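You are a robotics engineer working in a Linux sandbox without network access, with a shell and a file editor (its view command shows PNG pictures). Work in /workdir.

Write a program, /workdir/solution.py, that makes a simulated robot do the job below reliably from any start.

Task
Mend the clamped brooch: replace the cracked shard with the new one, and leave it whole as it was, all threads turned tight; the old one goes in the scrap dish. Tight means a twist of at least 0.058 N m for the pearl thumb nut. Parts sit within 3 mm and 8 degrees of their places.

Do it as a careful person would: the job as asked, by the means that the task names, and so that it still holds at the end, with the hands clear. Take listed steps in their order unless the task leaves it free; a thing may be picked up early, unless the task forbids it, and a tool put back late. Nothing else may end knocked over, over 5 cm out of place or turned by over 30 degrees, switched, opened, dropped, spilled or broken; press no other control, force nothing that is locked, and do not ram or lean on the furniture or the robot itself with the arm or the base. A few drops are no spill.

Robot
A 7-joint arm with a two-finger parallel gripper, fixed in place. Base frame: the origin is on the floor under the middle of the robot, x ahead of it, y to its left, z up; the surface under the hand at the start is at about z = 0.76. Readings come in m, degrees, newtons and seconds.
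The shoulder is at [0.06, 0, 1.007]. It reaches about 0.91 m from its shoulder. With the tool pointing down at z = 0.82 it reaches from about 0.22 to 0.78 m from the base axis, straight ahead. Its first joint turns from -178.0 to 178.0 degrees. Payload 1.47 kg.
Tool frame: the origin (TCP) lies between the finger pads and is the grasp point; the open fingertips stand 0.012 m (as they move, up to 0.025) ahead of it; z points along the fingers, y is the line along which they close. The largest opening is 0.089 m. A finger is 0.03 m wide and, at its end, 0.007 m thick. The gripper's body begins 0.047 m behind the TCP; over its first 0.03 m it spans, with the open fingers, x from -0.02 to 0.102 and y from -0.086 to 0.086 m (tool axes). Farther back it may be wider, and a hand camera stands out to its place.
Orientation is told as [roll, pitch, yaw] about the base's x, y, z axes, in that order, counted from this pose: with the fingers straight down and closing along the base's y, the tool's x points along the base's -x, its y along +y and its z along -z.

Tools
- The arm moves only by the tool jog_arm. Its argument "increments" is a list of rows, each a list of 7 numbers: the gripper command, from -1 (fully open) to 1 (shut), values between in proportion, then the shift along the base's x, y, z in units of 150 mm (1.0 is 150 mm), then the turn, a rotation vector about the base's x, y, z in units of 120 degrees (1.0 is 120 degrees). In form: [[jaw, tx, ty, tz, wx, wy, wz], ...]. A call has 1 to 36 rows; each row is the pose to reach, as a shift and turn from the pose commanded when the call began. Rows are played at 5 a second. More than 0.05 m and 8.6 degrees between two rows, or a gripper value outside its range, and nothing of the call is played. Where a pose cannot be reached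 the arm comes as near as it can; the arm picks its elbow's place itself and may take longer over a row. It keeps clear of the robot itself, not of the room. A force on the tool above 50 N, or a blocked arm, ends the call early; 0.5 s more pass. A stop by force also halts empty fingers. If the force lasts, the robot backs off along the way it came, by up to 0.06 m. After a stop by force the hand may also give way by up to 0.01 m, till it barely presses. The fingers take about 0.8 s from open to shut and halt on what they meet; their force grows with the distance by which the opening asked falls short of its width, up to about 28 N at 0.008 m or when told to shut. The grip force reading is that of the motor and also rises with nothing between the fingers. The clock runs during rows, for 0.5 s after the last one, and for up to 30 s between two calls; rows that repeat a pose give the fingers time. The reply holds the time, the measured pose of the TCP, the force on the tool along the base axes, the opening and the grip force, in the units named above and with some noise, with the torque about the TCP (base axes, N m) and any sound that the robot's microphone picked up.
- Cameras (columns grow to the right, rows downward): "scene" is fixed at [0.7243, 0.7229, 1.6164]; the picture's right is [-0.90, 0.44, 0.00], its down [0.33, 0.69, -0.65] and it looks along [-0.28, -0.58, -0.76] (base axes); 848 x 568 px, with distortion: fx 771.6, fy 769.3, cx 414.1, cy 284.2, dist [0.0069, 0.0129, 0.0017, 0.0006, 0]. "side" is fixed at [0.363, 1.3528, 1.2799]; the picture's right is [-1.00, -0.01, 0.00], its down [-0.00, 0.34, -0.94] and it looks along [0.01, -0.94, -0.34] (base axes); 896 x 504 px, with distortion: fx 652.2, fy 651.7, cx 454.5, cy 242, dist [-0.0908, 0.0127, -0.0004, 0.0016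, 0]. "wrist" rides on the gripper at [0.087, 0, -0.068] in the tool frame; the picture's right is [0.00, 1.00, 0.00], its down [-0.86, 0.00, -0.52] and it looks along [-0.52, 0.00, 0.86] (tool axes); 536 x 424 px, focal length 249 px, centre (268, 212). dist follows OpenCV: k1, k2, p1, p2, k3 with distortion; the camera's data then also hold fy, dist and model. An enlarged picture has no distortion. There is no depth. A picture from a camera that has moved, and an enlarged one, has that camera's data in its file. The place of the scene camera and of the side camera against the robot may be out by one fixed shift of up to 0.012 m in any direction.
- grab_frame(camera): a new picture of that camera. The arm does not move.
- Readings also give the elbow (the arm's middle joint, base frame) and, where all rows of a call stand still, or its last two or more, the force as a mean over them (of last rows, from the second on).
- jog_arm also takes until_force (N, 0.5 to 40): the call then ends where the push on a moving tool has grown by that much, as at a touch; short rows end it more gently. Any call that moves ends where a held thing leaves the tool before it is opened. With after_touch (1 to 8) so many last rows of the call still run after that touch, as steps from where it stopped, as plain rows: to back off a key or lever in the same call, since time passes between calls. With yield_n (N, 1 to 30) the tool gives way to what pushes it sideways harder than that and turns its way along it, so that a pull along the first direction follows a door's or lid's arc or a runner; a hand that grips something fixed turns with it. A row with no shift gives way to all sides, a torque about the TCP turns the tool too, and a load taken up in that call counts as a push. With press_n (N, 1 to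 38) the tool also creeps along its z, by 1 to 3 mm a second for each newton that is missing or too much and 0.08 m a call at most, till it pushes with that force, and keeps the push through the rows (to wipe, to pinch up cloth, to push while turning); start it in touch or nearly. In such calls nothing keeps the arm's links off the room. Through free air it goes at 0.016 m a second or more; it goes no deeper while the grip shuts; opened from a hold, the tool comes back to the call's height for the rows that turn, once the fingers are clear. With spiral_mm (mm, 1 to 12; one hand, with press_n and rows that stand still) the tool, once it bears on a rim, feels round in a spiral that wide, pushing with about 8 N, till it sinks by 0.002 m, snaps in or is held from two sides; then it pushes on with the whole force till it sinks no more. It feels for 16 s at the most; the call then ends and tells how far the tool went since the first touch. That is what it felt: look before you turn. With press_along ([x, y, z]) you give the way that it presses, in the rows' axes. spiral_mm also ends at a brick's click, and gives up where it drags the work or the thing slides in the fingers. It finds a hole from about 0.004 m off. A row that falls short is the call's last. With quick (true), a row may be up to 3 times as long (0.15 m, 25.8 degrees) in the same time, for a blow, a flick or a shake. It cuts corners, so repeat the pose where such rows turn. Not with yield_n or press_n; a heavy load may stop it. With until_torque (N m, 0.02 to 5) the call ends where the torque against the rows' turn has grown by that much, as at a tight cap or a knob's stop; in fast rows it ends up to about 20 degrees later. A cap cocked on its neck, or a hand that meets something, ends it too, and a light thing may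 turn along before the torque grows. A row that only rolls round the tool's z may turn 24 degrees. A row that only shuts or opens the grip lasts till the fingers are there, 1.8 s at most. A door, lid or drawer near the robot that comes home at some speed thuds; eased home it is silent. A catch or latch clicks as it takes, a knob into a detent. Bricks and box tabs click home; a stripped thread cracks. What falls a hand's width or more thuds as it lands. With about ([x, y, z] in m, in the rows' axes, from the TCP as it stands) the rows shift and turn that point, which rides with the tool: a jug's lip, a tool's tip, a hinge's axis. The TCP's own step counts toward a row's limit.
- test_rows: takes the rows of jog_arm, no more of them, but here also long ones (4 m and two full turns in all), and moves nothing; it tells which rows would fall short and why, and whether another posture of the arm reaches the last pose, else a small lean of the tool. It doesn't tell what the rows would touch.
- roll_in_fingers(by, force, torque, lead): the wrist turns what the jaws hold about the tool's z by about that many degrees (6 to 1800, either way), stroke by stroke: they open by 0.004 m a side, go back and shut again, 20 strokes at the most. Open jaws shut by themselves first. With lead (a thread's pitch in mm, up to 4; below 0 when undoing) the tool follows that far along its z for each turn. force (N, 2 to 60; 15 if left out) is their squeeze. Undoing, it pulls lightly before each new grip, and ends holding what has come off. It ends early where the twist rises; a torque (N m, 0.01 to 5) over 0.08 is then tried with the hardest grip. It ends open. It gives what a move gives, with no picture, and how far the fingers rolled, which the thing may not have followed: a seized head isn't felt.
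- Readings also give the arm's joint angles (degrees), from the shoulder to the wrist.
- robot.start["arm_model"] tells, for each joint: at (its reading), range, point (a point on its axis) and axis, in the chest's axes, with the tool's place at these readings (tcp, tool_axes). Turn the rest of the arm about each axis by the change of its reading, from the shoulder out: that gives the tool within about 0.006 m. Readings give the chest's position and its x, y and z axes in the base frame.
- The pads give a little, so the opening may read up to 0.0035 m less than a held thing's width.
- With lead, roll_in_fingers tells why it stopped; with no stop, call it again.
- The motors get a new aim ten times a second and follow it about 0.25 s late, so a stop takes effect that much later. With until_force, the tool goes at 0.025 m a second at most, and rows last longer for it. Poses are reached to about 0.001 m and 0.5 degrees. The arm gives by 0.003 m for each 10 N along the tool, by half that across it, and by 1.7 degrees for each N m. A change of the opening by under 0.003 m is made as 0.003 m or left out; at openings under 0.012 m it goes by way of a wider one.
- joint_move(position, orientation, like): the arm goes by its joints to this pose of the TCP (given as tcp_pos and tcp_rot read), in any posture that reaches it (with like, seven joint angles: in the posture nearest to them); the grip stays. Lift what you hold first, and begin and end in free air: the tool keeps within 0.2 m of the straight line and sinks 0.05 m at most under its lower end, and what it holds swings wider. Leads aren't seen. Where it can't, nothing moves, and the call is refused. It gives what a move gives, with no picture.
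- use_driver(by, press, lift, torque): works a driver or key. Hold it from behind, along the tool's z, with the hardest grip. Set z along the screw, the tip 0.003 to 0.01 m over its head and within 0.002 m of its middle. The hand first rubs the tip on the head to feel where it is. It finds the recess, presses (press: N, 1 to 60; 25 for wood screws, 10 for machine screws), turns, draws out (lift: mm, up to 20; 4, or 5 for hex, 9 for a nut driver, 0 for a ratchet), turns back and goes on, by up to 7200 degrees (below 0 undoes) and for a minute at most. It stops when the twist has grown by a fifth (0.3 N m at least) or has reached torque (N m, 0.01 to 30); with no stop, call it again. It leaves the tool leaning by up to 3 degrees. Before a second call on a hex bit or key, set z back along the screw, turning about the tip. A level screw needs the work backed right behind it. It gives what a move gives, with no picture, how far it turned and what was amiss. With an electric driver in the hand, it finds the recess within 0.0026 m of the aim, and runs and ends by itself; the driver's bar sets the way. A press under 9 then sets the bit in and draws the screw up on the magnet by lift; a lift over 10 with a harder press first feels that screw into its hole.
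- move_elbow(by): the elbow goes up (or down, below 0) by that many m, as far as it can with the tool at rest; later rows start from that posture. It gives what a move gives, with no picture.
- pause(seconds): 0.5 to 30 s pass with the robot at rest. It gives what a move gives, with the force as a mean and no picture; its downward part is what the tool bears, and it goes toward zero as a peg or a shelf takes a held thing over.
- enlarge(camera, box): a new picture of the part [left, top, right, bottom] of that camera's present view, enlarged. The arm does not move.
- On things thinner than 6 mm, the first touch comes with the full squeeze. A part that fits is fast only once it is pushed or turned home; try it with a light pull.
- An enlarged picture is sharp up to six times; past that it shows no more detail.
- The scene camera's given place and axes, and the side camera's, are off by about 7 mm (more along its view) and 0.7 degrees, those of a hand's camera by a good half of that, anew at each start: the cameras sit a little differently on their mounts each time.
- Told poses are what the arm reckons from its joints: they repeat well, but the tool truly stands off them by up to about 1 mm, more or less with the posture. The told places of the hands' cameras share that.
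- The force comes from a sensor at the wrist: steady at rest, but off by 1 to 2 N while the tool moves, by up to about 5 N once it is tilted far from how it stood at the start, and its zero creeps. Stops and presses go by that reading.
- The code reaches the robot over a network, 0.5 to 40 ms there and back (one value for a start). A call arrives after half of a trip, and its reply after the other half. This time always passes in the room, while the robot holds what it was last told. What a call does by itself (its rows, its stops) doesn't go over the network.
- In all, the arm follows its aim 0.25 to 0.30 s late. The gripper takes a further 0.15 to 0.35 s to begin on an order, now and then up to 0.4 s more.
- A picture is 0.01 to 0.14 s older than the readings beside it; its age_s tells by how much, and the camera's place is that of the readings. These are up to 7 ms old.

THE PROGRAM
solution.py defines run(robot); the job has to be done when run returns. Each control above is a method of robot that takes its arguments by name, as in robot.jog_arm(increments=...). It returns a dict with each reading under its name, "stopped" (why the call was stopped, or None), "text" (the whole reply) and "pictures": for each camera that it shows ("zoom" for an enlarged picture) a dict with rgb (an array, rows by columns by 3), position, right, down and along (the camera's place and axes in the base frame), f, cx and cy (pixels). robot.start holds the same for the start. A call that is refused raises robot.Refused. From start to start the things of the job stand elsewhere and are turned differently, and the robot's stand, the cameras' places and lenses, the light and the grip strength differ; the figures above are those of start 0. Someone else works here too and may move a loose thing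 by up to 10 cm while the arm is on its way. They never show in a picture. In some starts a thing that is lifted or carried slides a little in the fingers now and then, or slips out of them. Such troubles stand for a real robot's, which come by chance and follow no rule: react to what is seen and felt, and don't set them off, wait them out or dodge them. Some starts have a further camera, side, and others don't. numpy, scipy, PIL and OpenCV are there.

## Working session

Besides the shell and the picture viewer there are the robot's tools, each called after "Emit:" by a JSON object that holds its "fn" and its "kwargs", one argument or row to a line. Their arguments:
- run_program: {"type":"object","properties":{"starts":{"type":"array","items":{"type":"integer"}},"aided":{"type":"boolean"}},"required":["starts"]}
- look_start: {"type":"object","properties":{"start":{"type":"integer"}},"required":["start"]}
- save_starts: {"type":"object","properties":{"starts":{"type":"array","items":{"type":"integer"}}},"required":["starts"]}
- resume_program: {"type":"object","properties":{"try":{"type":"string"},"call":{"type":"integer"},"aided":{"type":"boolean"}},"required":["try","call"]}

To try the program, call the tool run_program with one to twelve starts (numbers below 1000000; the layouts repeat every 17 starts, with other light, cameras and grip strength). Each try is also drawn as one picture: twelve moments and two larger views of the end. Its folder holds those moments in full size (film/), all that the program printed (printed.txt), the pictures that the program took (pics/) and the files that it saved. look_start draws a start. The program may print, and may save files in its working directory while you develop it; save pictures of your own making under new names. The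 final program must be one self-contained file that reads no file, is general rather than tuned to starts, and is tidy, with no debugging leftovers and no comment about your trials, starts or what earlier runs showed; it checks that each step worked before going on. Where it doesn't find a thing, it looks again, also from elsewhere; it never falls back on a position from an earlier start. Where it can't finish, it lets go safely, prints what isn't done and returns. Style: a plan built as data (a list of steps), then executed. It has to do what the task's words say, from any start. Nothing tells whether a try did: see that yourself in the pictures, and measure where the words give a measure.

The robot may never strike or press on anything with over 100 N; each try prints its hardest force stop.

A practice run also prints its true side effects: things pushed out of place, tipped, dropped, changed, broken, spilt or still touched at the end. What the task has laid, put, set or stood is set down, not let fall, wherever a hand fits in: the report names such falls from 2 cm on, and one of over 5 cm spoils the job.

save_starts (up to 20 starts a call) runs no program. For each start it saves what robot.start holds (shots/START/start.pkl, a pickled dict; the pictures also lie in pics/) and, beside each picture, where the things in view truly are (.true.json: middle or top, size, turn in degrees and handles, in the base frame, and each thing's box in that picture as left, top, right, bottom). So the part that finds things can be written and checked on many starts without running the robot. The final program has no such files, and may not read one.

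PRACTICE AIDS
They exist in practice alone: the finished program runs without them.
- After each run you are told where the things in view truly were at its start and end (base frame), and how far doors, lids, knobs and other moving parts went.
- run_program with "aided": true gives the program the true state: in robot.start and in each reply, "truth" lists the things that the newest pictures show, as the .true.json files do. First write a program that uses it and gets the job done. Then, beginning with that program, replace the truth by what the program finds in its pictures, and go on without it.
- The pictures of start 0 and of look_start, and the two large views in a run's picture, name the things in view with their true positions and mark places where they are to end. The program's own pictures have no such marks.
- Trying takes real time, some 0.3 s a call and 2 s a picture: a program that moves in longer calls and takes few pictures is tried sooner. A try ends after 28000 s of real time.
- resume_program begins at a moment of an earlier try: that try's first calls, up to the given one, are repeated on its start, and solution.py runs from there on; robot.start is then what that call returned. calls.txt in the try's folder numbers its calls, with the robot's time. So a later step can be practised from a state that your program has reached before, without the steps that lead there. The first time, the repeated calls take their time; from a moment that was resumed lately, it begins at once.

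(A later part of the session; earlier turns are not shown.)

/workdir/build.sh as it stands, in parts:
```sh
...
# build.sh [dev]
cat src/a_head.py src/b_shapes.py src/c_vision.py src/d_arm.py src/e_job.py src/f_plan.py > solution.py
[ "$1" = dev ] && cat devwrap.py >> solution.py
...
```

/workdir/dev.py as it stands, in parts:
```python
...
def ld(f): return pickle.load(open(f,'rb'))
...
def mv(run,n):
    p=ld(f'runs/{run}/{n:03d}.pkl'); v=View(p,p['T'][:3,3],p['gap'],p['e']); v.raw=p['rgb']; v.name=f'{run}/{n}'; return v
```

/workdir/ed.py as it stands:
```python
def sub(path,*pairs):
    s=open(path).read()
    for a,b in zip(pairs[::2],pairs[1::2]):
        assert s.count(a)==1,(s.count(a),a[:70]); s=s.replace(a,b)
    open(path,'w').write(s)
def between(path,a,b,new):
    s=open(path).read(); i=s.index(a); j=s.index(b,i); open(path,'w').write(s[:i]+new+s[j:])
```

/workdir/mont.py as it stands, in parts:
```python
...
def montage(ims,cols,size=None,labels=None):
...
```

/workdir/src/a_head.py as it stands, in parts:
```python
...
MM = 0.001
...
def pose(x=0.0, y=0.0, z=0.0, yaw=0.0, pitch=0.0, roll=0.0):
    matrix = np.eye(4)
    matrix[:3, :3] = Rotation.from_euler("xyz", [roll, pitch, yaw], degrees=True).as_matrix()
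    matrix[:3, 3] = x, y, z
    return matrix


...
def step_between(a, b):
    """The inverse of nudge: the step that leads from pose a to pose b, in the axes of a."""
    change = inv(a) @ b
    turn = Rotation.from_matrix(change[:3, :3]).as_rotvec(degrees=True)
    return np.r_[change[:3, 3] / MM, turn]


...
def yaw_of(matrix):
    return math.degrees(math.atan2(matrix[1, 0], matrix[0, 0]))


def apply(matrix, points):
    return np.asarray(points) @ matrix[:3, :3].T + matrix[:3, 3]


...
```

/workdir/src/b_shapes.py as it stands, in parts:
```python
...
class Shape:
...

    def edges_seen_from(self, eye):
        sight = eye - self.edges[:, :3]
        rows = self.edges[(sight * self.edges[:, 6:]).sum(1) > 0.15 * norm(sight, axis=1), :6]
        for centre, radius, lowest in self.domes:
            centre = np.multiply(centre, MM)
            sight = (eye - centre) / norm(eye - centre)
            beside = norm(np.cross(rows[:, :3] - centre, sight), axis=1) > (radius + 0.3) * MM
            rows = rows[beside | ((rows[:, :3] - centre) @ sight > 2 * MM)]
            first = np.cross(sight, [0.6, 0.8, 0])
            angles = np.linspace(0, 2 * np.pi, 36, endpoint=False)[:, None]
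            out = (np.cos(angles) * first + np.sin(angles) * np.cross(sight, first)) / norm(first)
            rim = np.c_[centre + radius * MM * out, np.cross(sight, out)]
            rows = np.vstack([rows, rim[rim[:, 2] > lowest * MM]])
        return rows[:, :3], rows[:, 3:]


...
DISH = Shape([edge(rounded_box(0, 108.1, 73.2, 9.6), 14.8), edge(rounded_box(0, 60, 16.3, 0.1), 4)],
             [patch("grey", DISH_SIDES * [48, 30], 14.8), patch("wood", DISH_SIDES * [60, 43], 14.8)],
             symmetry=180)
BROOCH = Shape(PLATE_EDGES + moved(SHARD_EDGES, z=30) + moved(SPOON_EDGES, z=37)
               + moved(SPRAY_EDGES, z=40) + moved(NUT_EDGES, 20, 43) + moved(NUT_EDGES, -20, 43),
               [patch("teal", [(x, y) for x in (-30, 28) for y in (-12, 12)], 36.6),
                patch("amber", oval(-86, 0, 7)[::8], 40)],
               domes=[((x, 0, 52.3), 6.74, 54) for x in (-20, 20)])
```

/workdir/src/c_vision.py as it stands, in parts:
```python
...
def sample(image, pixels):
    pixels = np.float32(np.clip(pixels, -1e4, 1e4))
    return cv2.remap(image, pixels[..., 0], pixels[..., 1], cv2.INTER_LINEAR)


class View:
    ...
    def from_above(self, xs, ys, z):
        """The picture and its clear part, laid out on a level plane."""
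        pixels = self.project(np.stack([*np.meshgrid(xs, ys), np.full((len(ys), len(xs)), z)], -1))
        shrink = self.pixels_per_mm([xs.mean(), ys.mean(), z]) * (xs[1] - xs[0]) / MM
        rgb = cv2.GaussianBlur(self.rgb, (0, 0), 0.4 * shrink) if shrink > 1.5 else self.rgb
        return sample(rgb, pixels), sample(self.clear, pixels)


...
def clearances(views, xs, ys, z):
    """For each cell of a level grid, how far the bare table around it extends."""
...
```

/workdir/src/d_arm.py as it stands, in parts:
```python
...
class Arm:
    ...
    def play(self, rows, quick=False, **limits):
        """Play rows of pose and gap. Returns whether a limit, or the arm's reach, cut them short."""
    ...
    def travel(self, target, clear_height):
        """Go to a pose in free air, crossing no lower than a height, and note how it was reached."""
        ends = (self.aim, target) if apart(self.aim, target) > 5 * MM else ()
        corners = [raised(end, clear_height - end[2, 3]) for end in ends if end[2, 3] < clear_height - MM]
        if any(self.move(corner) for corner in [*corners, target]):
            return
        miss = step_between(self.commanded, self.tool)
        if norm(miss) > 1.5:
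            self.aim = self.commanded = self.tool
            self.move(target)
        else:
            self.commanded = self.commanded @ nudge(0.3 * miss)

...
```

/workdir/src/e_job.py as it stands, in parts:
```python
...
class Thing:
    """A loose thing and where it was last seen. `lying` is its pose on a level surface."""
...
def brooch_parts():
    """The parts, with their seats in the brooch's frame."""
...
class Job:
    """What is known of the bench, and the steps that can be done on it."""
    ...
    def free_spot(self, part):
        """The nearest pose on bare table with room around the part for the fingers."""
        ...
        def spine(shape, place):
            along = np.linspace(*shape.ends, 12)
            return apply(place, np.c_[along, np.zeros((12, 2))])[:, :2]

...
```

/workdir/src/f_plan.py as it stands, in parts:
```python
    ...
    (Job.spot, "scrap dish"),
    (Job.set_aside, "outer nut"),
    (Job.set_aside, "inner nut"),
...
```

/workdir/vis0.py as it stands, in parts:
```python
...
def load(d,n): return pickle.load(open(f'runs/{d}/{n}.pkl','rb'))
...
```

```bash
cd /workdir && cat src/e_job.py
```

```text
# ---------------------------------------------------------------- the things

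TABLE_HEIGHT = 0.76
STUD_TIPS = 50 * MM
TRAVEL_HEIGHT = 98 * MM
SHARD_REST = 10.7 * MM
DISH_FLOOR = 4 * MM
SURE, LIKELY = 0.6, 0.3

SWING = 40
STROKE_RISE = 0.7 * MM * 2 * SWING / 360
THREAD_LENGTH = 4.3 * MM
TIGHTENING_TORQUE, PROOF_TORQUE = 0.11, 0.08


def grasp(x, tips, gap, lean=0):
    """The tool's pose on a part, from where the fingertips (their lower corner if leaning) are."""
    corner = pose(-15 * MM if lean else 0, 0, finger_reach(gap * MM))
    return pose(x * MM, 0, tips * MM) @ FINGERS_DOWN @ pose(pitch=lean) @ inv(corner)


@dataclass(eq=False)
class Thing:
    """A loose thing and where it was last seen. `lying` is its pose on a level surface."""
    name: str
    shape: Shape
    lying: np.ndarray = field(default_factory=pose)
    place: np.ndarray = None


@dataclass(eq=False)
class Part(Thing):
    """A part of the brooch.

    `seat` is its pose on the studs, `grasp` the tool's pose for taking it, and `hold` its pose in
    the tool's frame while it is held. A nut's `rise` is how far it is screwed up from its seat.
    """
    seat: np.ndarray = None
    grasp: np.ndarray = None
    width: float = 0.0
    opening: float = 0.0
    mounted: bool = True
    hold: np.ndarray = None
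    rise: float = 0.0


def brooch_parts():
    """The parts, with their seats in the brooch's frame."""
    nuts = [Part(name, NUT, seat=pose(20 * side * MM, 0, 43 * MM), grasp=grasp(8 * side, 2.8, 15),
                 width=14.7 * MM, opening=21.5 * MM) for name, side in (("outer nut", 1), ("inner nut", -1))]
    shards = [Part(name, SHARD, seat=pose(z=30 * MM), grasp=grasp(0, 1, 44), width=44 * MM,
                   opening=58 * MM, mounted=mounted)
              for name, mounted in (("cracked shard", True), ("new shard", False))]
    spray = Part("leaf spray", SPRAY, seat=pose(z=40 * MM), grasp=grasp(0, 3.5, 15), width=12 * MM,
                 opening=20 * MM)
    spoon = Part("spoon", SPOON, pose(z=2 * MM, pitch=2.1), seat=pose(z=37 * MM),
                 grasp=grasp(-57, -3, 8, lean=14), width=7 * MM, opening=18 * MM)
    return [*nuts, spray, spoon, *shards]


def viewpoint(place, height, back=0.0):
    """A tool pose for looking down on a place, drawn into the arm's reach if need be."""
    tool = pose(*place[:3, 3], yaw_of(place)) @ pose(-back, 0, height) @ FINGERS_DOWN
    distance = norm(tool[:2, 3])
    tool[:2, 3] *= np.clip(distance, 0.28, 0.76 - 0.3 * (tool[2, 3] - 0.82)) / distance
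    return tool


def middle(shape, place):
    return apply(place, [np.mean(shape.ends), 0, 5 * MM])


# ---------------------------------------------------------------- the job

class Job:
    """What is known of the bench, and the steps that can be done on it."""

    def __init__(self, robot):
        self.arm = Arm(robot)
        self.start = robot.start
        self.parts = brooch_parts()
        self.dish = Thing("scrap dish", DISH)
        self.things = {thing.name: thing for thing in [*self.parts, self.dish]}
        self.table = TABLE_HEIGHT
        self.brooch = self.held = self.survey = self.room = None

    def travel(self, target):
        self.arm.travel(target, self.table + TRAVEL_HEIGHT)

    def reach(self, target):
        self.travel(target)
        if norm(step_between(self.arm.tool, target)) > 3:
            raise Setback("the arm cannot get there")

    def look_at(self, shape, place, margin):
        """A picture of a shape's surroundings, leaving out another thing that the fingers hold."""
        view = self.arm.look(middle(shape, place), np.ptp(shape.ends) / 2 + margin + 10 * MM)
        if self.held and self.held.shape is not shape:
            view.hide(apply(self.arm.tool @ self.held.hold, 1.05 * self.held.shape.edges[:, :3]))
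        return view

    def sight(self, shape, place, radius=4 * MM, turn=3, **options):
        """Look for a shape near a pose from where the arm is. Returns the score and the pose."""
        return find(self.look_at(shape, place, radius), shape, place, radius, turn, **options)[0]

    def go_over(self, shape, place):
        self.travel(viewpoint(place, 0.11, shape.ends[1] - 4 * MM))
        if not self.held:
            self.arm.set_gap(WIDE_OPEN)

    def scan(self, place, height):
        """A wide picture of the table around a place."""
        self.travel(viewpoint(place, height))
        return self.arm.look(place[:3, 3], height)

    def on_table(self, thing, place):
        return pose(*place[:2, 3], self.table, yaw_of(place)) @ thing.lying

    # ---- finding things

    def brooch_guesses(self):
        """Where the brooch may be: by the first pictures, then by looking around."""
        def guesses(views):
            bench = pose(0.3, 0, self.table)
            return [place for _, place in best_first(
                guess for view in views
                for guess in candidates(view, BROOCH, bench, 0.6, range(0, 360, 6), 3 * MM, 2)
                if 0.25 < norm(guess[1][:2, 3]) < 0.8)]

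        pictures = self.start["pictures"]
        yield from guesses([View(pictures["scene"]),
                            View(pictures["wrist"], self.start["tcp_pos"], self.start["width"])])
        for bearing in (0, 45, -45):
            place = pose(yaw=bearing) @ pose(0.6, 0, self.table)
            self.arm.swing_to(viewpoint(place, 0.35))
            yield from guesses([self.arm.look(place[:3, 3], 1)])

    def find_brooch(self):
        for guess in self.brooch_guesses():
            try:
                self.arm.swing_to(viewpoint(guess, 0.22))
            except self.arm.robot.Refused:
                continue
            score, place = self.sight(BROOCH, guess, 0.045, 14, freedom=FLAT_AT_ANY_HEIGHT)
            if score > 0.52:
                self.brooch = raised(place, self.table - place[2, 3])
                return
        raise Setback("the brooch is nowhere to be seen")

    def survey_table(self):
        """Map the bare table and feel its height."""
        self.survey = [self.scan(self.brooch @ pose(along), 0.22) for along in (0.08, -0.04, -0.2)]
        xs, ys = (self.brooch[i, 3] + np.arange(-0.45, 0.45, 2 * MM) for i in (0, 1))
        self.room = xs, ys, clearances(self.survey, xs, ys, self.table)
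        spot = self.free_spot(self.things["outer nut"])
        self.arm.set_gap(0)
        self.reach(spot @ pose(z=finger_reach(0) + 15 * MM) @ FINGERS_DOWN)
        if not self.arm.lower(30 * MM):
            raise Setback("the table is not where it seemed to be")
        self.table = self.brooch[2, 3] = self.arm.tool[2, 3] - finger_reach(0)

    def measure_brooch(self):
        """Look at the brooch from several sides, which also shows how the camera is mounted."""
        views, sightings = [], []
        for yaw, ahead, height in ((0, 0.02, 0.16), (-70, -0.03, 0.12), (0, -0.06, 0.12),
                                   (70, -0.03, 0.12), (0, 0, 0.1)):
            self.travel(viewpoint(self.brooch @ pose(-0.015, yaw=yaw), height, -ahead))
            self.arm.set_gap(WIDE_OPEN)
            views.append(self.arm.look(apply(self.brooch, [-0.02, 0, 0.03]), 0.08))
            sightings.append(find(views[-1], BROOCH, self.brooch, 0.018, 4, 1, FLAT_AT_ANY_HEIGHT)[0][1])
        brooch, mount_error, score = calibrate(views, sightings, self.brooch)
        if score < 0.45:
            raise Setback("the views of the brooch do not agree")
        self.brooch, self.arm.mount_error = brooch, mount_error
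        for part in self.parts:
            part.seat = brooch @ part.seat
            if part.mounted:
                part.place = part.seat

    def spot(self, thing):
        """Find a thing for the first time, starting from the survey's pictures."""
        fits = []
        for view in self.survey:
            view.correct(self.arm.mount_error)
            fits += find(view, thing.shape, raised(self.brooch, SHARD_REST * (thing.shape is SHARD)), 0.25, 180)
        thing.place = best_first(fits)[0][1]
        self.locate(thing)

    def guesses(self, thing):
        """Where a thing may be: where it was, then wherever a search from all sides shows its like."""
        last = thing.place
        yield last
        for x, y in ((0, 0), (0, 0.14), (0, -0.14), (0.14, 0), (-0.14, 0)):
            around = pose(*last[:3, 3], yaw_of(self.brooch)) @ pose(x, y)
            view = self.scan(around, 0.17)
            fits = [fit for level in self.levels(thing, around)
                    for fit in find(view, thing.shape, level, 0.15, 180, count=5)]
            tried = []
            for score, place in best_first(fits)[:5]:
                others = [part.place for part in self.parts
                          if part not in (thing, self.held) and part.place is not None]
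                if score > LIKELY and all(apart(place, other) > 12 * MM for other in others + tried):
                    tried.append(place)
                    yield place

    def levels(self, thing, place):
        """The thing at this place lying on the table and, if the place is higher, up there too."""
        lying = self.on_table(thing, place)
        return [lying] + [raised(lying, place[2, 3] - lying[2, 3])] * int(place[2, 3] > lying[2, 3] + 2.5 * MM)

    def locate(self, thing):
        """See from close above exactly where a loose thing is, searching for it if it has moved."""
        for guess in self.guesses(thing):
            guess = self.handiest(thing.shape, guess)
            self.go_over(thing.shape, guess)
            view = self.look_at(thing.shape, guess, 15 * MM)
            score, place = best_first(find(view, thing.shape, level, 15 * MM, 10)[0]
                                      for level in self.levels(thing, guess))[0]
            if score > SURE:
                thing.place = place
                return view
        raise Setback(f"the {thing.name} is nowhere to be seen")

    def handiest(self, shape, place):
        """Of the poses in which a shape looks the same, the one turned most like the brooch."""
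        turn = (yaw_of(self.brooch) - yaw_of(place) + 180) % 360 - 180
        return place @ pose(yaw=shape.symmetry * round(turn / shape.symmetry) if shape.symmetry else turn)

    def free_spot(self, part):
        """The nearest pose on bare table with room around the part for the fingers."""
        xs, ys, room = self.room
        grid = np.stack(np.meshgrid(xs, ys), -1)

        def spine(shape, place):
            along = np.linspace(*shape.ends, 12)
            return apply(place, np.c_[along, np.zeros((12, 2))])[:, :2]

        taken = [(spine(BROOCH, self.brooch), 0.04)] + [
            (spine(thing.shape, thing.place), thing.shape.half_width) for thing in self.things.values()
            if thing is not part and thing.place is not None]
        for points, half_width in taken:
            room = np.minimum(room, norm(grid[..., None, :] - points, axis=-1).min(-1) - half_width)
        steps = np.arange(-0.35, 0.35, 0.01)
        offsets = sorted(((x, y) for x in steps for y in steps), key=lambda offset: math.hypot(*offset))
        for margin in (0.04, 0.025):
            for offset in offsets:
                spot = self.brooch @ pose(*offset)
                cells = np.int32((spine(part.shape, spot) - [xs[0], ys[0]]) / (xs[1] - xs[0]))
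                columns, rows = np.clip(cells, 0, len(xs) - 1).T
                if 0.33 < norm(spot[:2, 3]) < 0.68 and room[rows, columns].min() > part.shape.half_width + margin:
                    return spot @ part.lying
        raise Setback(f"there is no room to put down the {part.name}")

    # ---- taking and carrying

    def close_on(self, part, place):
        """Lower the open fingers round a part, shut them, and see how it sits between them."""
        arm, target = self.arm, place @ part.grasp
        self.reach(raised(target, 24 * MM))
        arm.set_gap(part.opening)
        if arm.lower(24 * MM, 2.5):
            if arm.height_over(target) > 2 * MM:
                raise Setback(f"the fingers met something above the {part.name}")
            arm.rise(1 * MM)
        if not part.mounted:
            score, seen = self.sight(part.shape, place)
            if score < SURE or apart(seen, place) > 3 * MM:
                raise Setback(f"the {part.name} has been moved")
        arm.set_gap(0)
        self.check_width(part)

    def check_width(self, part):
        if abs(self.arm.width - part.width) > 2 * MM:
            raise Setback(f"the {part.name} is not squarely between the fingers")

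    def note_hold(self, part, place):
        """See a gripped part that still rests at a known height."""
        score, part.place = self.sight(part.shape, place)
        if score < SURE:
            part.place = place
            raise Setback(f"the {part.name} is not to be seen between the fingers")
        part.hold = inv(self.arm.tool) @ part.place

    def fetch(self, part):
        """Make sure that the part is in the fingers and clear of what it lay on."""
        if self.held is part:
            return
        if part.mounted and part.shape is NUT:
            self.unscrew(part)
        else:
            if not part.mounted:
                self.locate(part)
            self.close_on(part, part.place)
            self.note_hold(part, part.place)
            if part.mounted:
                part.seat = part.place
        self.held, part.mounted = part, False
        self.arm.rise(24 * MM, stride=3 * MM)
        self.check_width(part)

    def has_slid(self, part):
        expected = self.arm.tool @ part.hold
        score, place = self.sight(part.shape, expected)
        return score < SURE or norm(step_between(expected, place)) > 1.0

    def set_down(self, part, place, opening=None):
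        """Lower the held part until it is borne, then let go of it."""
        arm, target = self.arm, place @ inv(part.hold)
        self.reach(raised(target, 18 * MM))
        self.check_width(part)
        if not arm.lower(28 * MM):
            raise Setback(f"nothing bears the {part.name}")
        part.place = place if arm.height_over(target) < 3 * MM else raised(place, arm.height_over(target))
        self.let_go(opening or part.opening)

    def let_go(self, opening):
        self.arm.set_gap(opening)
        self.held = None
        self.arm.rise(30 * MM, stride=10 * MM)

    def lower_onto_studs(self, part, place):
        """Bring the held part down over the studs to a pose, feeling for the holes if it catches."""
        arm = self.arm
        hover = self.table + STUD_TIPS + 4 * MM - place[2, 3]
        target = place @ inv(part.hold)
        self.reach(raised(target, hover))
        self.check_width(part)
        if self.has_slid(part):
            self.set_down(part, self.free_spot(part))
            raise Setback(f"the {part.name} slid in the fingers")
        touched = arm.lower(hover + 4 * MM, 3)
        if touched and arm.height_over(target) > 1.5 * MM:
            arm.play([(arm.aim, 0)] * 2, press_n=8, spiral_mm=3, press_along=[0, 0, -1])
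        if not touched or abs(arm.height_over(target) + 0.8 * MM) > 2.3 * MM:
            arm.rise(hover - arm.height_over(target), stride=3 * MM)
            self.set_down(part, self.free_spot(part))
            raise Setback(f"the {part.name} did not go down over the studs")

    # ---- the nuts

    def on_stud(self, nut, angle):
        return nut.seat @ pose(z=max(nut.rise, 0), yaw=angle)

    def sweep(self, nut, way, gap, rows=4):
        """Rows that swing the fingers about the nut's axis; anticlockwise for way 1."""
        return [(self.on_stud(nut, way * angle) @ inv(nut.hold), gap)
                for angle in np.linspace(-SWING, SWING, rows + 1)]

    def spin(self, nut, way, strokes):
        """Turn the gripped nut on by some strokes, each with a new grip."""
        rows = []
        for _ in range(strokes):
            rows += self.sweep(nut, -way, nut.opening) + self.sweep(nut, way, 0)
            nut.rise += way * STROKE_RISE
        self.arm.play(rows, quick=True)
        self.check_width(nut)

    def comes_free(self):
        """Pull lightly at the gripped nut, and stop pulling if the thread holds it."""
        arm = self.arm
        aim, before = arm.aim, arm.tool
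        arm.play([(raised(aim, arm.height_over(aim) + 3 * MM), 0)] * 2)
        if arm.height_over(before) > 1.5 * MM:
            return True
        arm.move(aim)
        return False

    def unscrew(self, nut):
        self.close_on(nut, self.on_stud(nut, SWING))
        self.note_hold(nut, self.on_stud(nut, SWING))
        nut.seat[:2, 3] = nut.place[:2, 3]
        while not self.comes_free():
            if nut.rise > 2 * THREAD_LENGTH:
                raise Setback(f"the {nut.name} does not come off")
            self.spin(nut, 1, 3 if nut.rise + 5 * STROKE_RISE < THREAD_LENGTH else 1)

    def start_thread(self, nut):
        self.fetch(nut)
        nut.rise = THREAD_LENGTH
        self.lower_onto_studs(nut, self.on_stud(nut, SWING))
        self.arm.play(self.sweep(nut, -1, 0, rows=10))
        self.held, nut.mounted, nut.place = None, True, nut.seat
        self.spin(nut, -1, 2)
        if self.comes_free():
            self.held, nut.mounted = nut, False
            self.arm.rise(15 * MM, stride=3 * MM)
            self.set_down(nut, self.free_spot(nut))
            raise Setback(f"the thread of the {nut.name} did not catch")

    def twist(self, nut, torque):
        """One slow stroke that ends at a torque. Returns the degrees turned, or None if it never did."""
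        arm = self.arm
        arm.set_gap(nut.opening)
        rows = self.sweep(nut, -1, 0, rows=16)
        arm.move(rows[0][0])
        arm.set_gap(0)
        self.check_width(nut)
        start = arm.tool
        stopped = arm.play(rows[1:], until_torque=torque)
        turned = abs(step_between(start, arm.tool)[5])
        nut.rise -= STROKE_RISE * turned / (2 * SWING)
        return turned if stopped else None

    # ---- the steps of the plan

    def set_aside(self, part):
        self.fetch(part)
        self.set_down(part, self.free_spot(part))

    def lies_in_dish(self, part):
        view = self.locate(part)
        return colour_match(view, DISH_AROUND_SHARD, part.place) > 0.75

    def scrap(self, part):
        if not part.mounted and not self.held and self.lies_in_dish(part):
            return
        self.fetch(part)
        self.locate(self.dish)
        floor = raised(self.dish.place, DISH_FLOOR)
        self.reach(raised(floor @ inv(part.hold), 30 * MM))
        view = self.look_at(DISH, self.dish.place, 20 * MM)
        score, place = find(view, DISH, self.dish.place, 30 * MM, 6)[0]
        if apart(place, floor) > 6 * MM or colour_match(view, DISH.colours, place) < 0.7:
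            raise Setback("the scrap dish has been moved")
        self.set_down(part, floor, opening=part.width + 5 * MM)
        part.place = floor
        if not self.lies_in_dish(part):
            raise Setback(f"the {part.name} is not in the scrap dish")

    def mount(self, part):
        self.fetch(part)
        self.lower_onto_studs(part, part.seat)
        part.place = part.seat
        self.let_go(part.opening)
        self.go_over(part.shape, part.seat)
        score, place = self.sight(part.shape, part.seat)
        if score < SURE or norm(step_between(part.seat, place)) > 2.5:
            raise Setback(f"the {part.name} does not sit in its place")
        part.mounted = True

    def screw_on(self, nut):
        if nut.mounted:
            self.close_on(nut, self.on_stud(nut, -SWING))
        else:
            self.start_thread(nut)
        while nut.rise > 4 * STROKE_RISE:
            self.spin(nut, -1, min(3, int(nut.rise / STROKE_RISE) - 3))
        for _ in range(10):
            if self.twist(nut, TIGHTENING_TORQUE) is not None:
                break
        self.let_go(nut.opening)

    def prove_tight(self, nut):
        """The nut has to stand on its seat and to withstand more than the twist asked for."""
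        self.close_on(nut, self.on_stud(nut, SWING))
        score, place = self.sight(NUT, nut.seat)
        if score < SURE or apart(place, nut.seat) > 1.5 * MM:
            raise Setback(f"the {nut.name} is not down on its seat")
        for _ in range(4):
            turned = self.twist(nut, PROOF_TORQUE)
            if turned is not None and turned < 6:
                self.let_go(nut.opening)
                return
            self.twist(nut, TIGHTENING_TORQUE)
        raise Setback(f"the {nut.name} does not get tight")

    def inspect(self):
        self.go_over(BROOCH, self.brooch)
        score, place = self.sight(BROOCH, self.brooch)
        if score < 0.45 or norm(step_between(self.brooch, place)) > 3:
            raise Setback("the brooch does not look whole")

    # ---- after a setback, and at the end

    def recover(self):
        """Keep a part that is still held; else open the fingers and get clear."""
        arm, part = self.arm, self.held
        if part and arm.width > part.width - 2 * MM:
            return
        if part:
            part.place = self.on_table(part, arm.tool @ part.hold)
        self.held = None
        arm.set_gap(min(max(arm.gap, arm.width + 6 * MM), WIDE_OPEN))
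        arm.rise(max(0, self.table + TRAVEL_HEIGHT - arm.aim[2, 3]), stride=0.015)

    def withdraw(self):
        """Put down whatever is held and lift the hand clear."""
        if self.held:
            self.set_down(self.held, self.free_spot(self.held))
        self.arm.rise(max(0, self.table + 0.16 - self.arm.aim[2, 3]))
```

```bash
cd /workdir; cat t9.py; ls runs | tail -30; python3 - <<'E'
import json,glob
for s in (0,3,9):
    f=glob.glob(f'shots/{s}/**/*scene*.true.json',recursive=True)[0]
    d=json.load(open(f))
    print(s,[(t['name'],t.get('size')) for t in (d if isinstance(d,list) else d['things'])])
E
```

```text
from dev import *
ims=[]
for r in sys.argv[1:]:
    st=ld(sorted(glob.glob(f'runs/{r}/state0[89]*'))[-1]); xs,ys,c=st['room']
    rgb=np.zeros((len(ys),len(xs),3),np.float32)
    for n in (4,3,2):
        v=mv(r,n); q,cl=v.from_above(xs,ys,.76); rgb[cl>.99]=q[cl>.99]
    im=np.uint8(rgb[...,::-1]); im[c==0]=im[c==0]//2+np.uint8([0,0,90]); im[c>.045,1]=200
    for t in st['things'].values(): cv2.circle(im,tuple(np.int32((t['place'][:2,3]-[xs[0],ys[0]])/.002)),4,(255,0,0),-1)
    for R in(.33,.68): cv2.circle(im,tuple(np.int32(-np.array([xs[0],ys[0]])/.002)),int(R/.002),(255,255,255),1)
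    ims.append(im[::-1][80:,60:400])
cv2.imwrite('v/a.png',montage(ims,4))
016_start0
017_start0
018_start0
019_start0
020_start0
020_start11
020_start13
020_start4
021_start0
022_start19
022_start20
022_start22
022_start23
022_start26
022_start27
022_start29
022_start31
022_start32
022_start33
022_start35
022_start41
023_start103
023_start113
023_start124
023_start139
024_start139
025_start120
025_start141
025_start145
025_start156
0 [('new shard', [0.078, 0.044, 0.007]), ('jewelled spoon', [0.171, 0.032, 0.012]), ('leaf spray', [0.057, 0.031, 0.013]), ('pearl thumb nut', [0.015, 0.015, 0.016]), ('pearl thumb nut', [0.015, 0.015, 0.016]), ('cracked shard', [0.078, 0.044, 0.007]), ('scrap dish', [0.1, 0.066]), ('wood blank', [0.08, 0.056, 0.006]), ('shard rest', [0.072, 0.03, 0.011]), ('wood blank', [0.08, 0.056, 0.006]), ('sponge', None)]
3 [('new shard', [0.078, 0.044, 0.007]), ('jewelled spoon', [0.171, 0.032, 0.012]), ('leaf spray', [0.057, 0.031, 0.013]), ('pearl thumb nut', [0.015, 0.015, 0.016]), ('pearl thumb nut', [0.015, 0.015, 0.016]), ('cracked shard', [0.078, 0.044, 0.007]), ('scrap dish', [0.1, 0.066]), ('scrap dish', [0.108, 0.074, 0.016]), ('shard rest', [0.072, 0.03, 0.011])]
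9 [('new shard', [0.078, 0.044, 0.007]), ('jewelled spoon', [0.171, 0.032, 0.012]), ('leaf spray', [0.057, 0.031, 0.013]), ('pearl thumb nut', [0.015, 0.015, 0.016]), ('pearl thumb nut', [0.015, 0.015, 0.016]), ('cracked shard', [0.078, 0.044, 0.007]), ('scrap dish', [0.1, 0.066])]
```

```bash
cd /workdir && export OMP_NUM_THREADS=1 && python3 - <<'E'
import json,glob,pickle,cv2,numpy as np
known={'new shard','jewelled spoon','leaf spray','pearl thumb nut','cracked shard','scrap dish','shard rest'}
ims=[]
for s in range(17):
    f=glob.glob(f'shots/{s}/**/*scene*.true.json',recursive=True)[0]
    d=json.load(open(f)); d=d if isinstance(d,list) else d['things']
    print(s,[(t['name'],t.get('size')) for t in d if t['name'] not in known])
    st=pickle.load(open(f'shots/{s}/start.pkl','rb'))
    im=st['pictures']['scene']['rgb'][...,::-1]; im=cv2.resize(im,(424,284),interpolation=cv2.INTER_AREA).copy(); cv2.putText(im,str(s),(5,20),0,.7,(0,0,255),2); ims.append(im)
ims+= [ims[0]*0]*3
cv2.imwrite('v/a.png',np.vstack([np.hstack(ims[i:i+4]) for i in range(0,20,4)]))
E
```

```text
0 [('wood blank', [0.08, 0.056, 0.006]), ('wood blank', [0.08, 0.056, 0.006]), ('sponge', None)]
1 []
2 [('wood blank', [0.08, 0.056, 0.006]), ('wood blank', [0.08, 0.056, 0.006]), ('sponge', None), ('polishing cloth', None)]
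3 []
4 [('wood blank', [0.08, 0.056, 0.006]), ('wood blank', [0.08, 0.056, 0.006]), ('sponge', None), ('glue brush', [0.16, 0.011, 0.011]), ('polishing cloth', None)]
5 [('wood blank', [0.08, 0.056, 0.006])]
6 []
7 []
8 [('wood blank', [0.08, 0.056, 0.006]), ('wood blank', [0.08, 0.056, 0.006]), ('polishing cloth', None)]
9 []
10 []
11 [('wood blank', [0.08, 0.056, 0.006]), ('wood blank', [0.08, 0.056, 0.006])]
12 [('wood blank', [0.08, 0.056, 0.006]), ('wood blank', [0.08, 0.056, 0.006])]
13 [('wood blank', [0.08, 0.056, 0.006]), ('polishing cloth', None)]
14 [('wood blank', [0.08, 0.056, 0.006]), ('wood blank', [0.08, 0.056, 0.006]), ('sponge', None), ('polishing cloth', None)]
15 [('wood blank', [0.08, 0.056, 0.006]), ('wood blank', [0.08, 0.056, 0.006]), ('sponge', None)]
16 []
```

View /workdir/v/a.png

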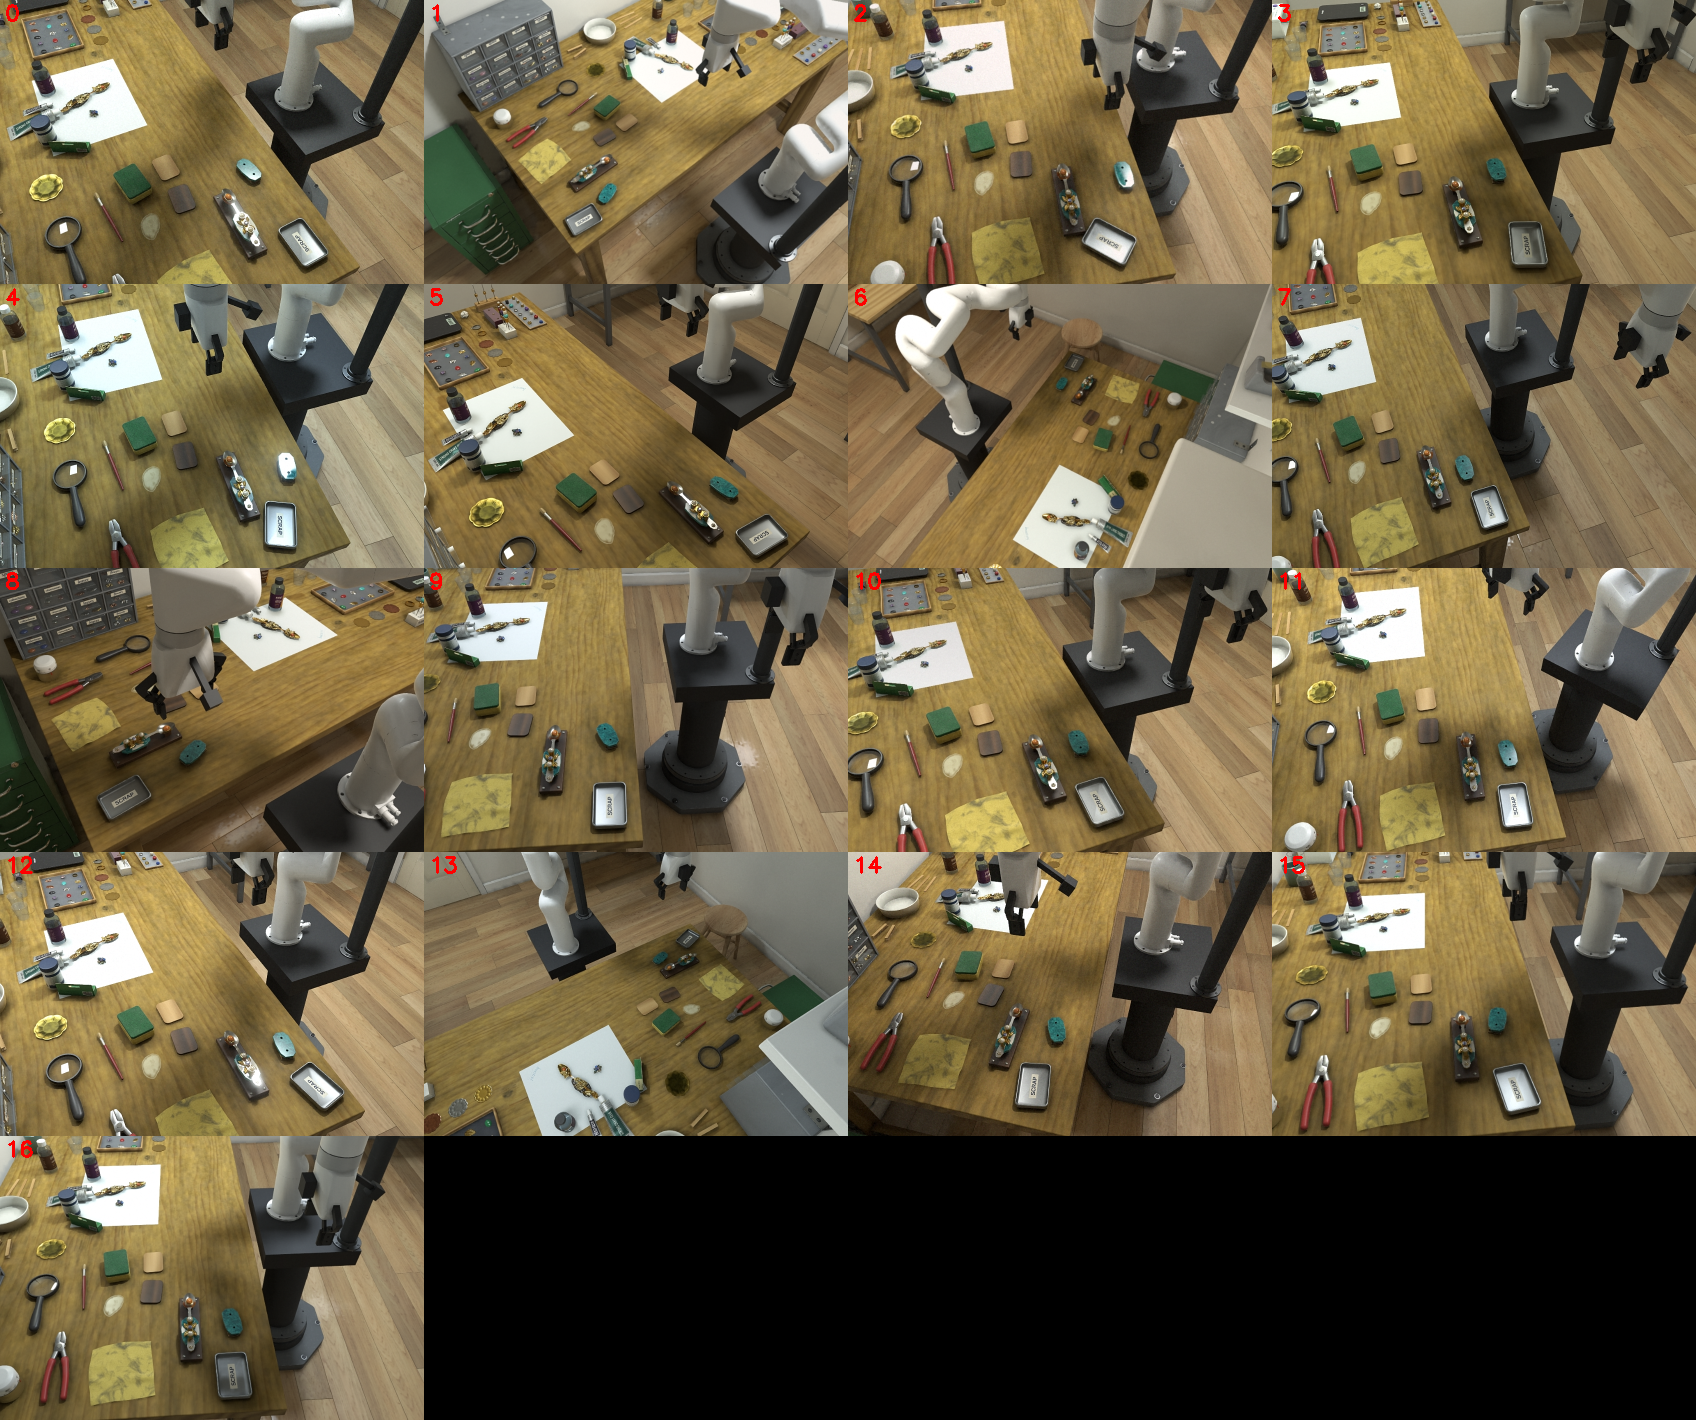

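```bash
cd /workdir && export OMP_NUM_THREADS=1 OPENBLAS_NUM_THREADS=1 && cat dev.py && python3 - <<'E'
from ed import *
p='src/e_job.py'
between(p,'    def free_spot(self, part):','    # ---- taking and carrying','''    def free_spot(self, part):
        """A pose on bare table near the brooch, with room around the part for the fingers."""
        xs, ys, room = self.room
        grid = np.stack(np.meshgrid(xs, ys), -1)
        taken = [(BROOCH, self.brooch)] + [
            (other.shape, place) for other in self.things.values() if other is not part
            for place in (other.place, other.parking) if place is not None]
        for shape, place in taken:
            distance = norm(grid[..., None, :] - shape.spine(place), axis=-1).min(-1)
            room = np.minimum(room, distance - shape.half_width)
        spots = grid[::4, ::4].reshape(-1, 2)
        turned = pose(yaw=yaw_of(self.brooch))
        cells = (spots[:, None] + part.shape.spine(turned) - grid[0, 0]) / (xs[1] - xs[0])
        margin = sample(np.float32(room), cells).min(1) - part.shape.half_width
        stretch = norm(spots + (turned @ part.grasp)[:2, 3], axis=1)
        merit = (np.minimum(margin, FINGER_ROOM) - 0.03 * norm(spots - self.brooch[:2, 3], axis=1)
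                 - np.maximum(abs(stretch - 0.5) - 0.17, 0))
        return pose(*spots[merit.argmax()], self.table) @ turned @ part.lying

''')
sub(p,'''DISH_FLOOR = 4 * MM
''','''DISH_FLOOR = 4 * MM
FINGER_ROOM = 40 * MM
''','''    """A loose thing and where it was last seen. `lying` is its pose on a level surface."""
    name: str
    shape: Shape
    lying: np.ndarray = field(default_factory=pose)
    place: np.ndarray = None
''','''    """A loose thing: its pose on a level surface, where it was last seen, and a spot kept for it."""
    name: str
    shape: Shape
    lying: np.ndarray = field(default_factory=pose)
    place: np.ndarray = None
    parking: np.ndarray = None
''','np.arange(-0.45, 0.45, 2 * MM)','np.arange(-0.55, 0.55, 2 * MM)',
'''    def set_aside(self, part):
''','''    def keep_room(self, *parts):
        for part in parts:
            part.parking = self.free_spot(part)

    def set_aside(self, part):
''')
sub('src/b_shapes.py','''    def edges_seen_from(self, eye):''','''    def spine(self, place):
        """Points along the middle of the shape, from end to end, as seen from above."""
        return apply(place, np.c_[np.linspace(*self.ends, 12), np.zeros((12, 2))])[:, :2]

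    def edges_seen_from(self, eye):''')
sub('src/f_plan.py','''    (Job.set_aside, "outer nut"),''','''    (Job.keep_room, "spoon", "leaf spray"),
    (Job.set_aside, "outer nut"),''')
sub('src/d_arm.py','''        miss = step_between(self.commanded, self.tool)
''','''        if norm(step_between(target, self.tool)) > 1.5:
            self.play([(target, self.gap)] * 8)
        miss = step_between(self.commanded, self.tool)
''')
E
./build.sh dev
cat > t10.py <<'E'
from dev import *
import time
ims=[]
for r in sys.argv[1:]:
    st=ld(sorted(glob.glob(f'runs/{r}/state05*'))[-1])
    job=Job.__new__(Job); job.parts=brooch_parts(); job.dish=Thing('scrap dish',DISH); job.things={t.name:t for t in [*job.parts,job.dish]}
    for n,d in st['things'].items(): vars(job.things[n]).update(d)
    job.brooch,job.table=st['brooch'],st['table']
    xs, ys = (job.brooch[i, 3] + np.arange(-0.55, 0.55, 2 * MM) for i in (0, 1))
    V=[mv(r,n) for n in (4,3,2)]
    c=clearances(V,xs,ys,.76); job.room=xs,ys,c
    t=time.time(); job.keep_room(job.things['spoon'],job.things['leaf spray']); print(time.time()-t)
    for p in job.parts: p.place=job.free_spot(p)
    rgb=np.zeros((len(ys),len(xs),3),np.float32)
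    for v in V:
        q,cl=v.from_above(xs,ys,.76); rgb[cl>.99]=q[cl>.99]
    im=np.uint8(rgb[...,::-1]).copy(); im[c==0]=im[c==0]//2+np.uint8([0,0,90])
    for t in job.parts:
        for q in apply(t.place,t.shape.edges[:,:3]): cv2.circle(im,tuple(np.int32((q[:2]-[xs[0],ys[0]])/.002)),0,(255,0,0),-1)
    for R in(.33,.67): cv2.circle(im,tuple(np.int32(-np.array([xs[0],ys[0]])/.002)),int(R/.002),(255,255,255),1)
    ims.append(im[::-1][130:,100:460])
cv2.imwrite('v/a.png',montage(ims,4))
E
python3 t10.py 025_start{120,141,145,156}
```

```text
import pickle,glob,json,time,sys
exec(open('src/a_head.py').read()+open('src/b_shapes.py').read()+open('src/c_vision.py').read())
from mont import montage
def ld(f): return pickle.load(open(f,'rb'))
def mk(f,e=np.zeros(6)):
    p=ld(f); v=View(p,p['T'][:3,3],p['gap'],e); v.truth=p.get('truth'); v.name=f; v.raw=p['rgb']; return v
def tpose(v,name,mid,near=None):
    L=[t for t in v.truth if t['name']==name and 'centre' in t] or [t for t in v.truth if t['name']==name]
    if not L: return None
    if near is not None: L.sort(key=lambda t:norm(np.array(t['centre'])-near))
    t=L[0]; return pose(*t.get('centre',t.get('top')),t['yaw']+180)@pose(*-np.array(mid))
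def draw(v,shape,place,im=None,scale=1,col=(255,0,255)):
    if im is None:
        im=cv2.resize(v.raw[...,::-1],None,fx=scale,fy=scale,interpolation=cv2.INTER_CUBIC)
        m=cv2.resize(v.clear,None,fx=scale,fy=scale)<.5; im[m]=im[m]//2+np.uint8([0,0,50])
    P,_=shape.edges_seen_from(apply(inv(place),v.camera[:3,3]))
    for x,y in (v.project(apply(place,P))+.5)*scale-.5:
        if 0<=x<im.shape[1]-1 and 0<=y<im.shape[0]-1: im[round(y),round(x)]=col; 
        if scale>=1.5 and 0<=x<im.shape[1]-2 and 0<=y<im.shape[0]-2: im[round(y):round(y)+2,round(x):round(x)+2]=col
    return im
def rect(v,place,z,ur,vr,res):
    u=np.arange(ur[0],ur[1],res); w=np.arange(vr[1],vr[0],-res)
    G=np.stack([*np.meshgrid(u,w),np.full((len(w),len(u)),z)],-1)*MM
    q=v.project(apply(place,G)); return sample(np.float32(v.raw),q),sample(v.clear,q)
def gridlines(im,ur,vr,res,step=10):
    im=np.ascontiguousarray(np.clip(im,0,255).astype(np.uint8)); o=im.copy()
    for u in range(int(np.ceil(ur[0]/step))*step,ur[1],step):
        x=int(round((u-ur[0])/res)); cv2.line(o,(x,0),(x,9999),(255,0,255),1); cv2.putText(im,str(u),(x+2,12),0,0.45,(255,255,255),1)
    for v in range(int(np.ceil(vr[0]/step))*step,vr[1],step):
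        y=int(round((vr[1]-v)/res)); cv2.line(o,(0,y),(9999,y),(255,0,255),1); cv2.putText(im,str(v),(0,y-2),0,0.45,(255,255,255),1)
    return cv2.addWeighted(im,.7,o,.3,0)
FULL=[f'runs/020_start{s}' for s in (0,4,11,13)]
np.set_printoptions(suppress=True,precision=2,linewidth=170)
def mv(run,n):
    p=ld(f'runs/{run}/{n:03d}.pkl'); v=View(p,p['T'][:3,3],p['gap'],p['e']); v.raw=p['rgb']; v.name=f'{run}/{n}'; return vTraceback (most recent call last):
  File "/workdir/t10.py", line 6, in <module>
    job=Job.__new__(Job); job.parts=brooch_parts(); job.dish=Thing('scrap dish',DISH); job.things={t.name:t for t in [*job.parts,job.dish]}
        ^^^
NameError: name 'Job' is not defined
```

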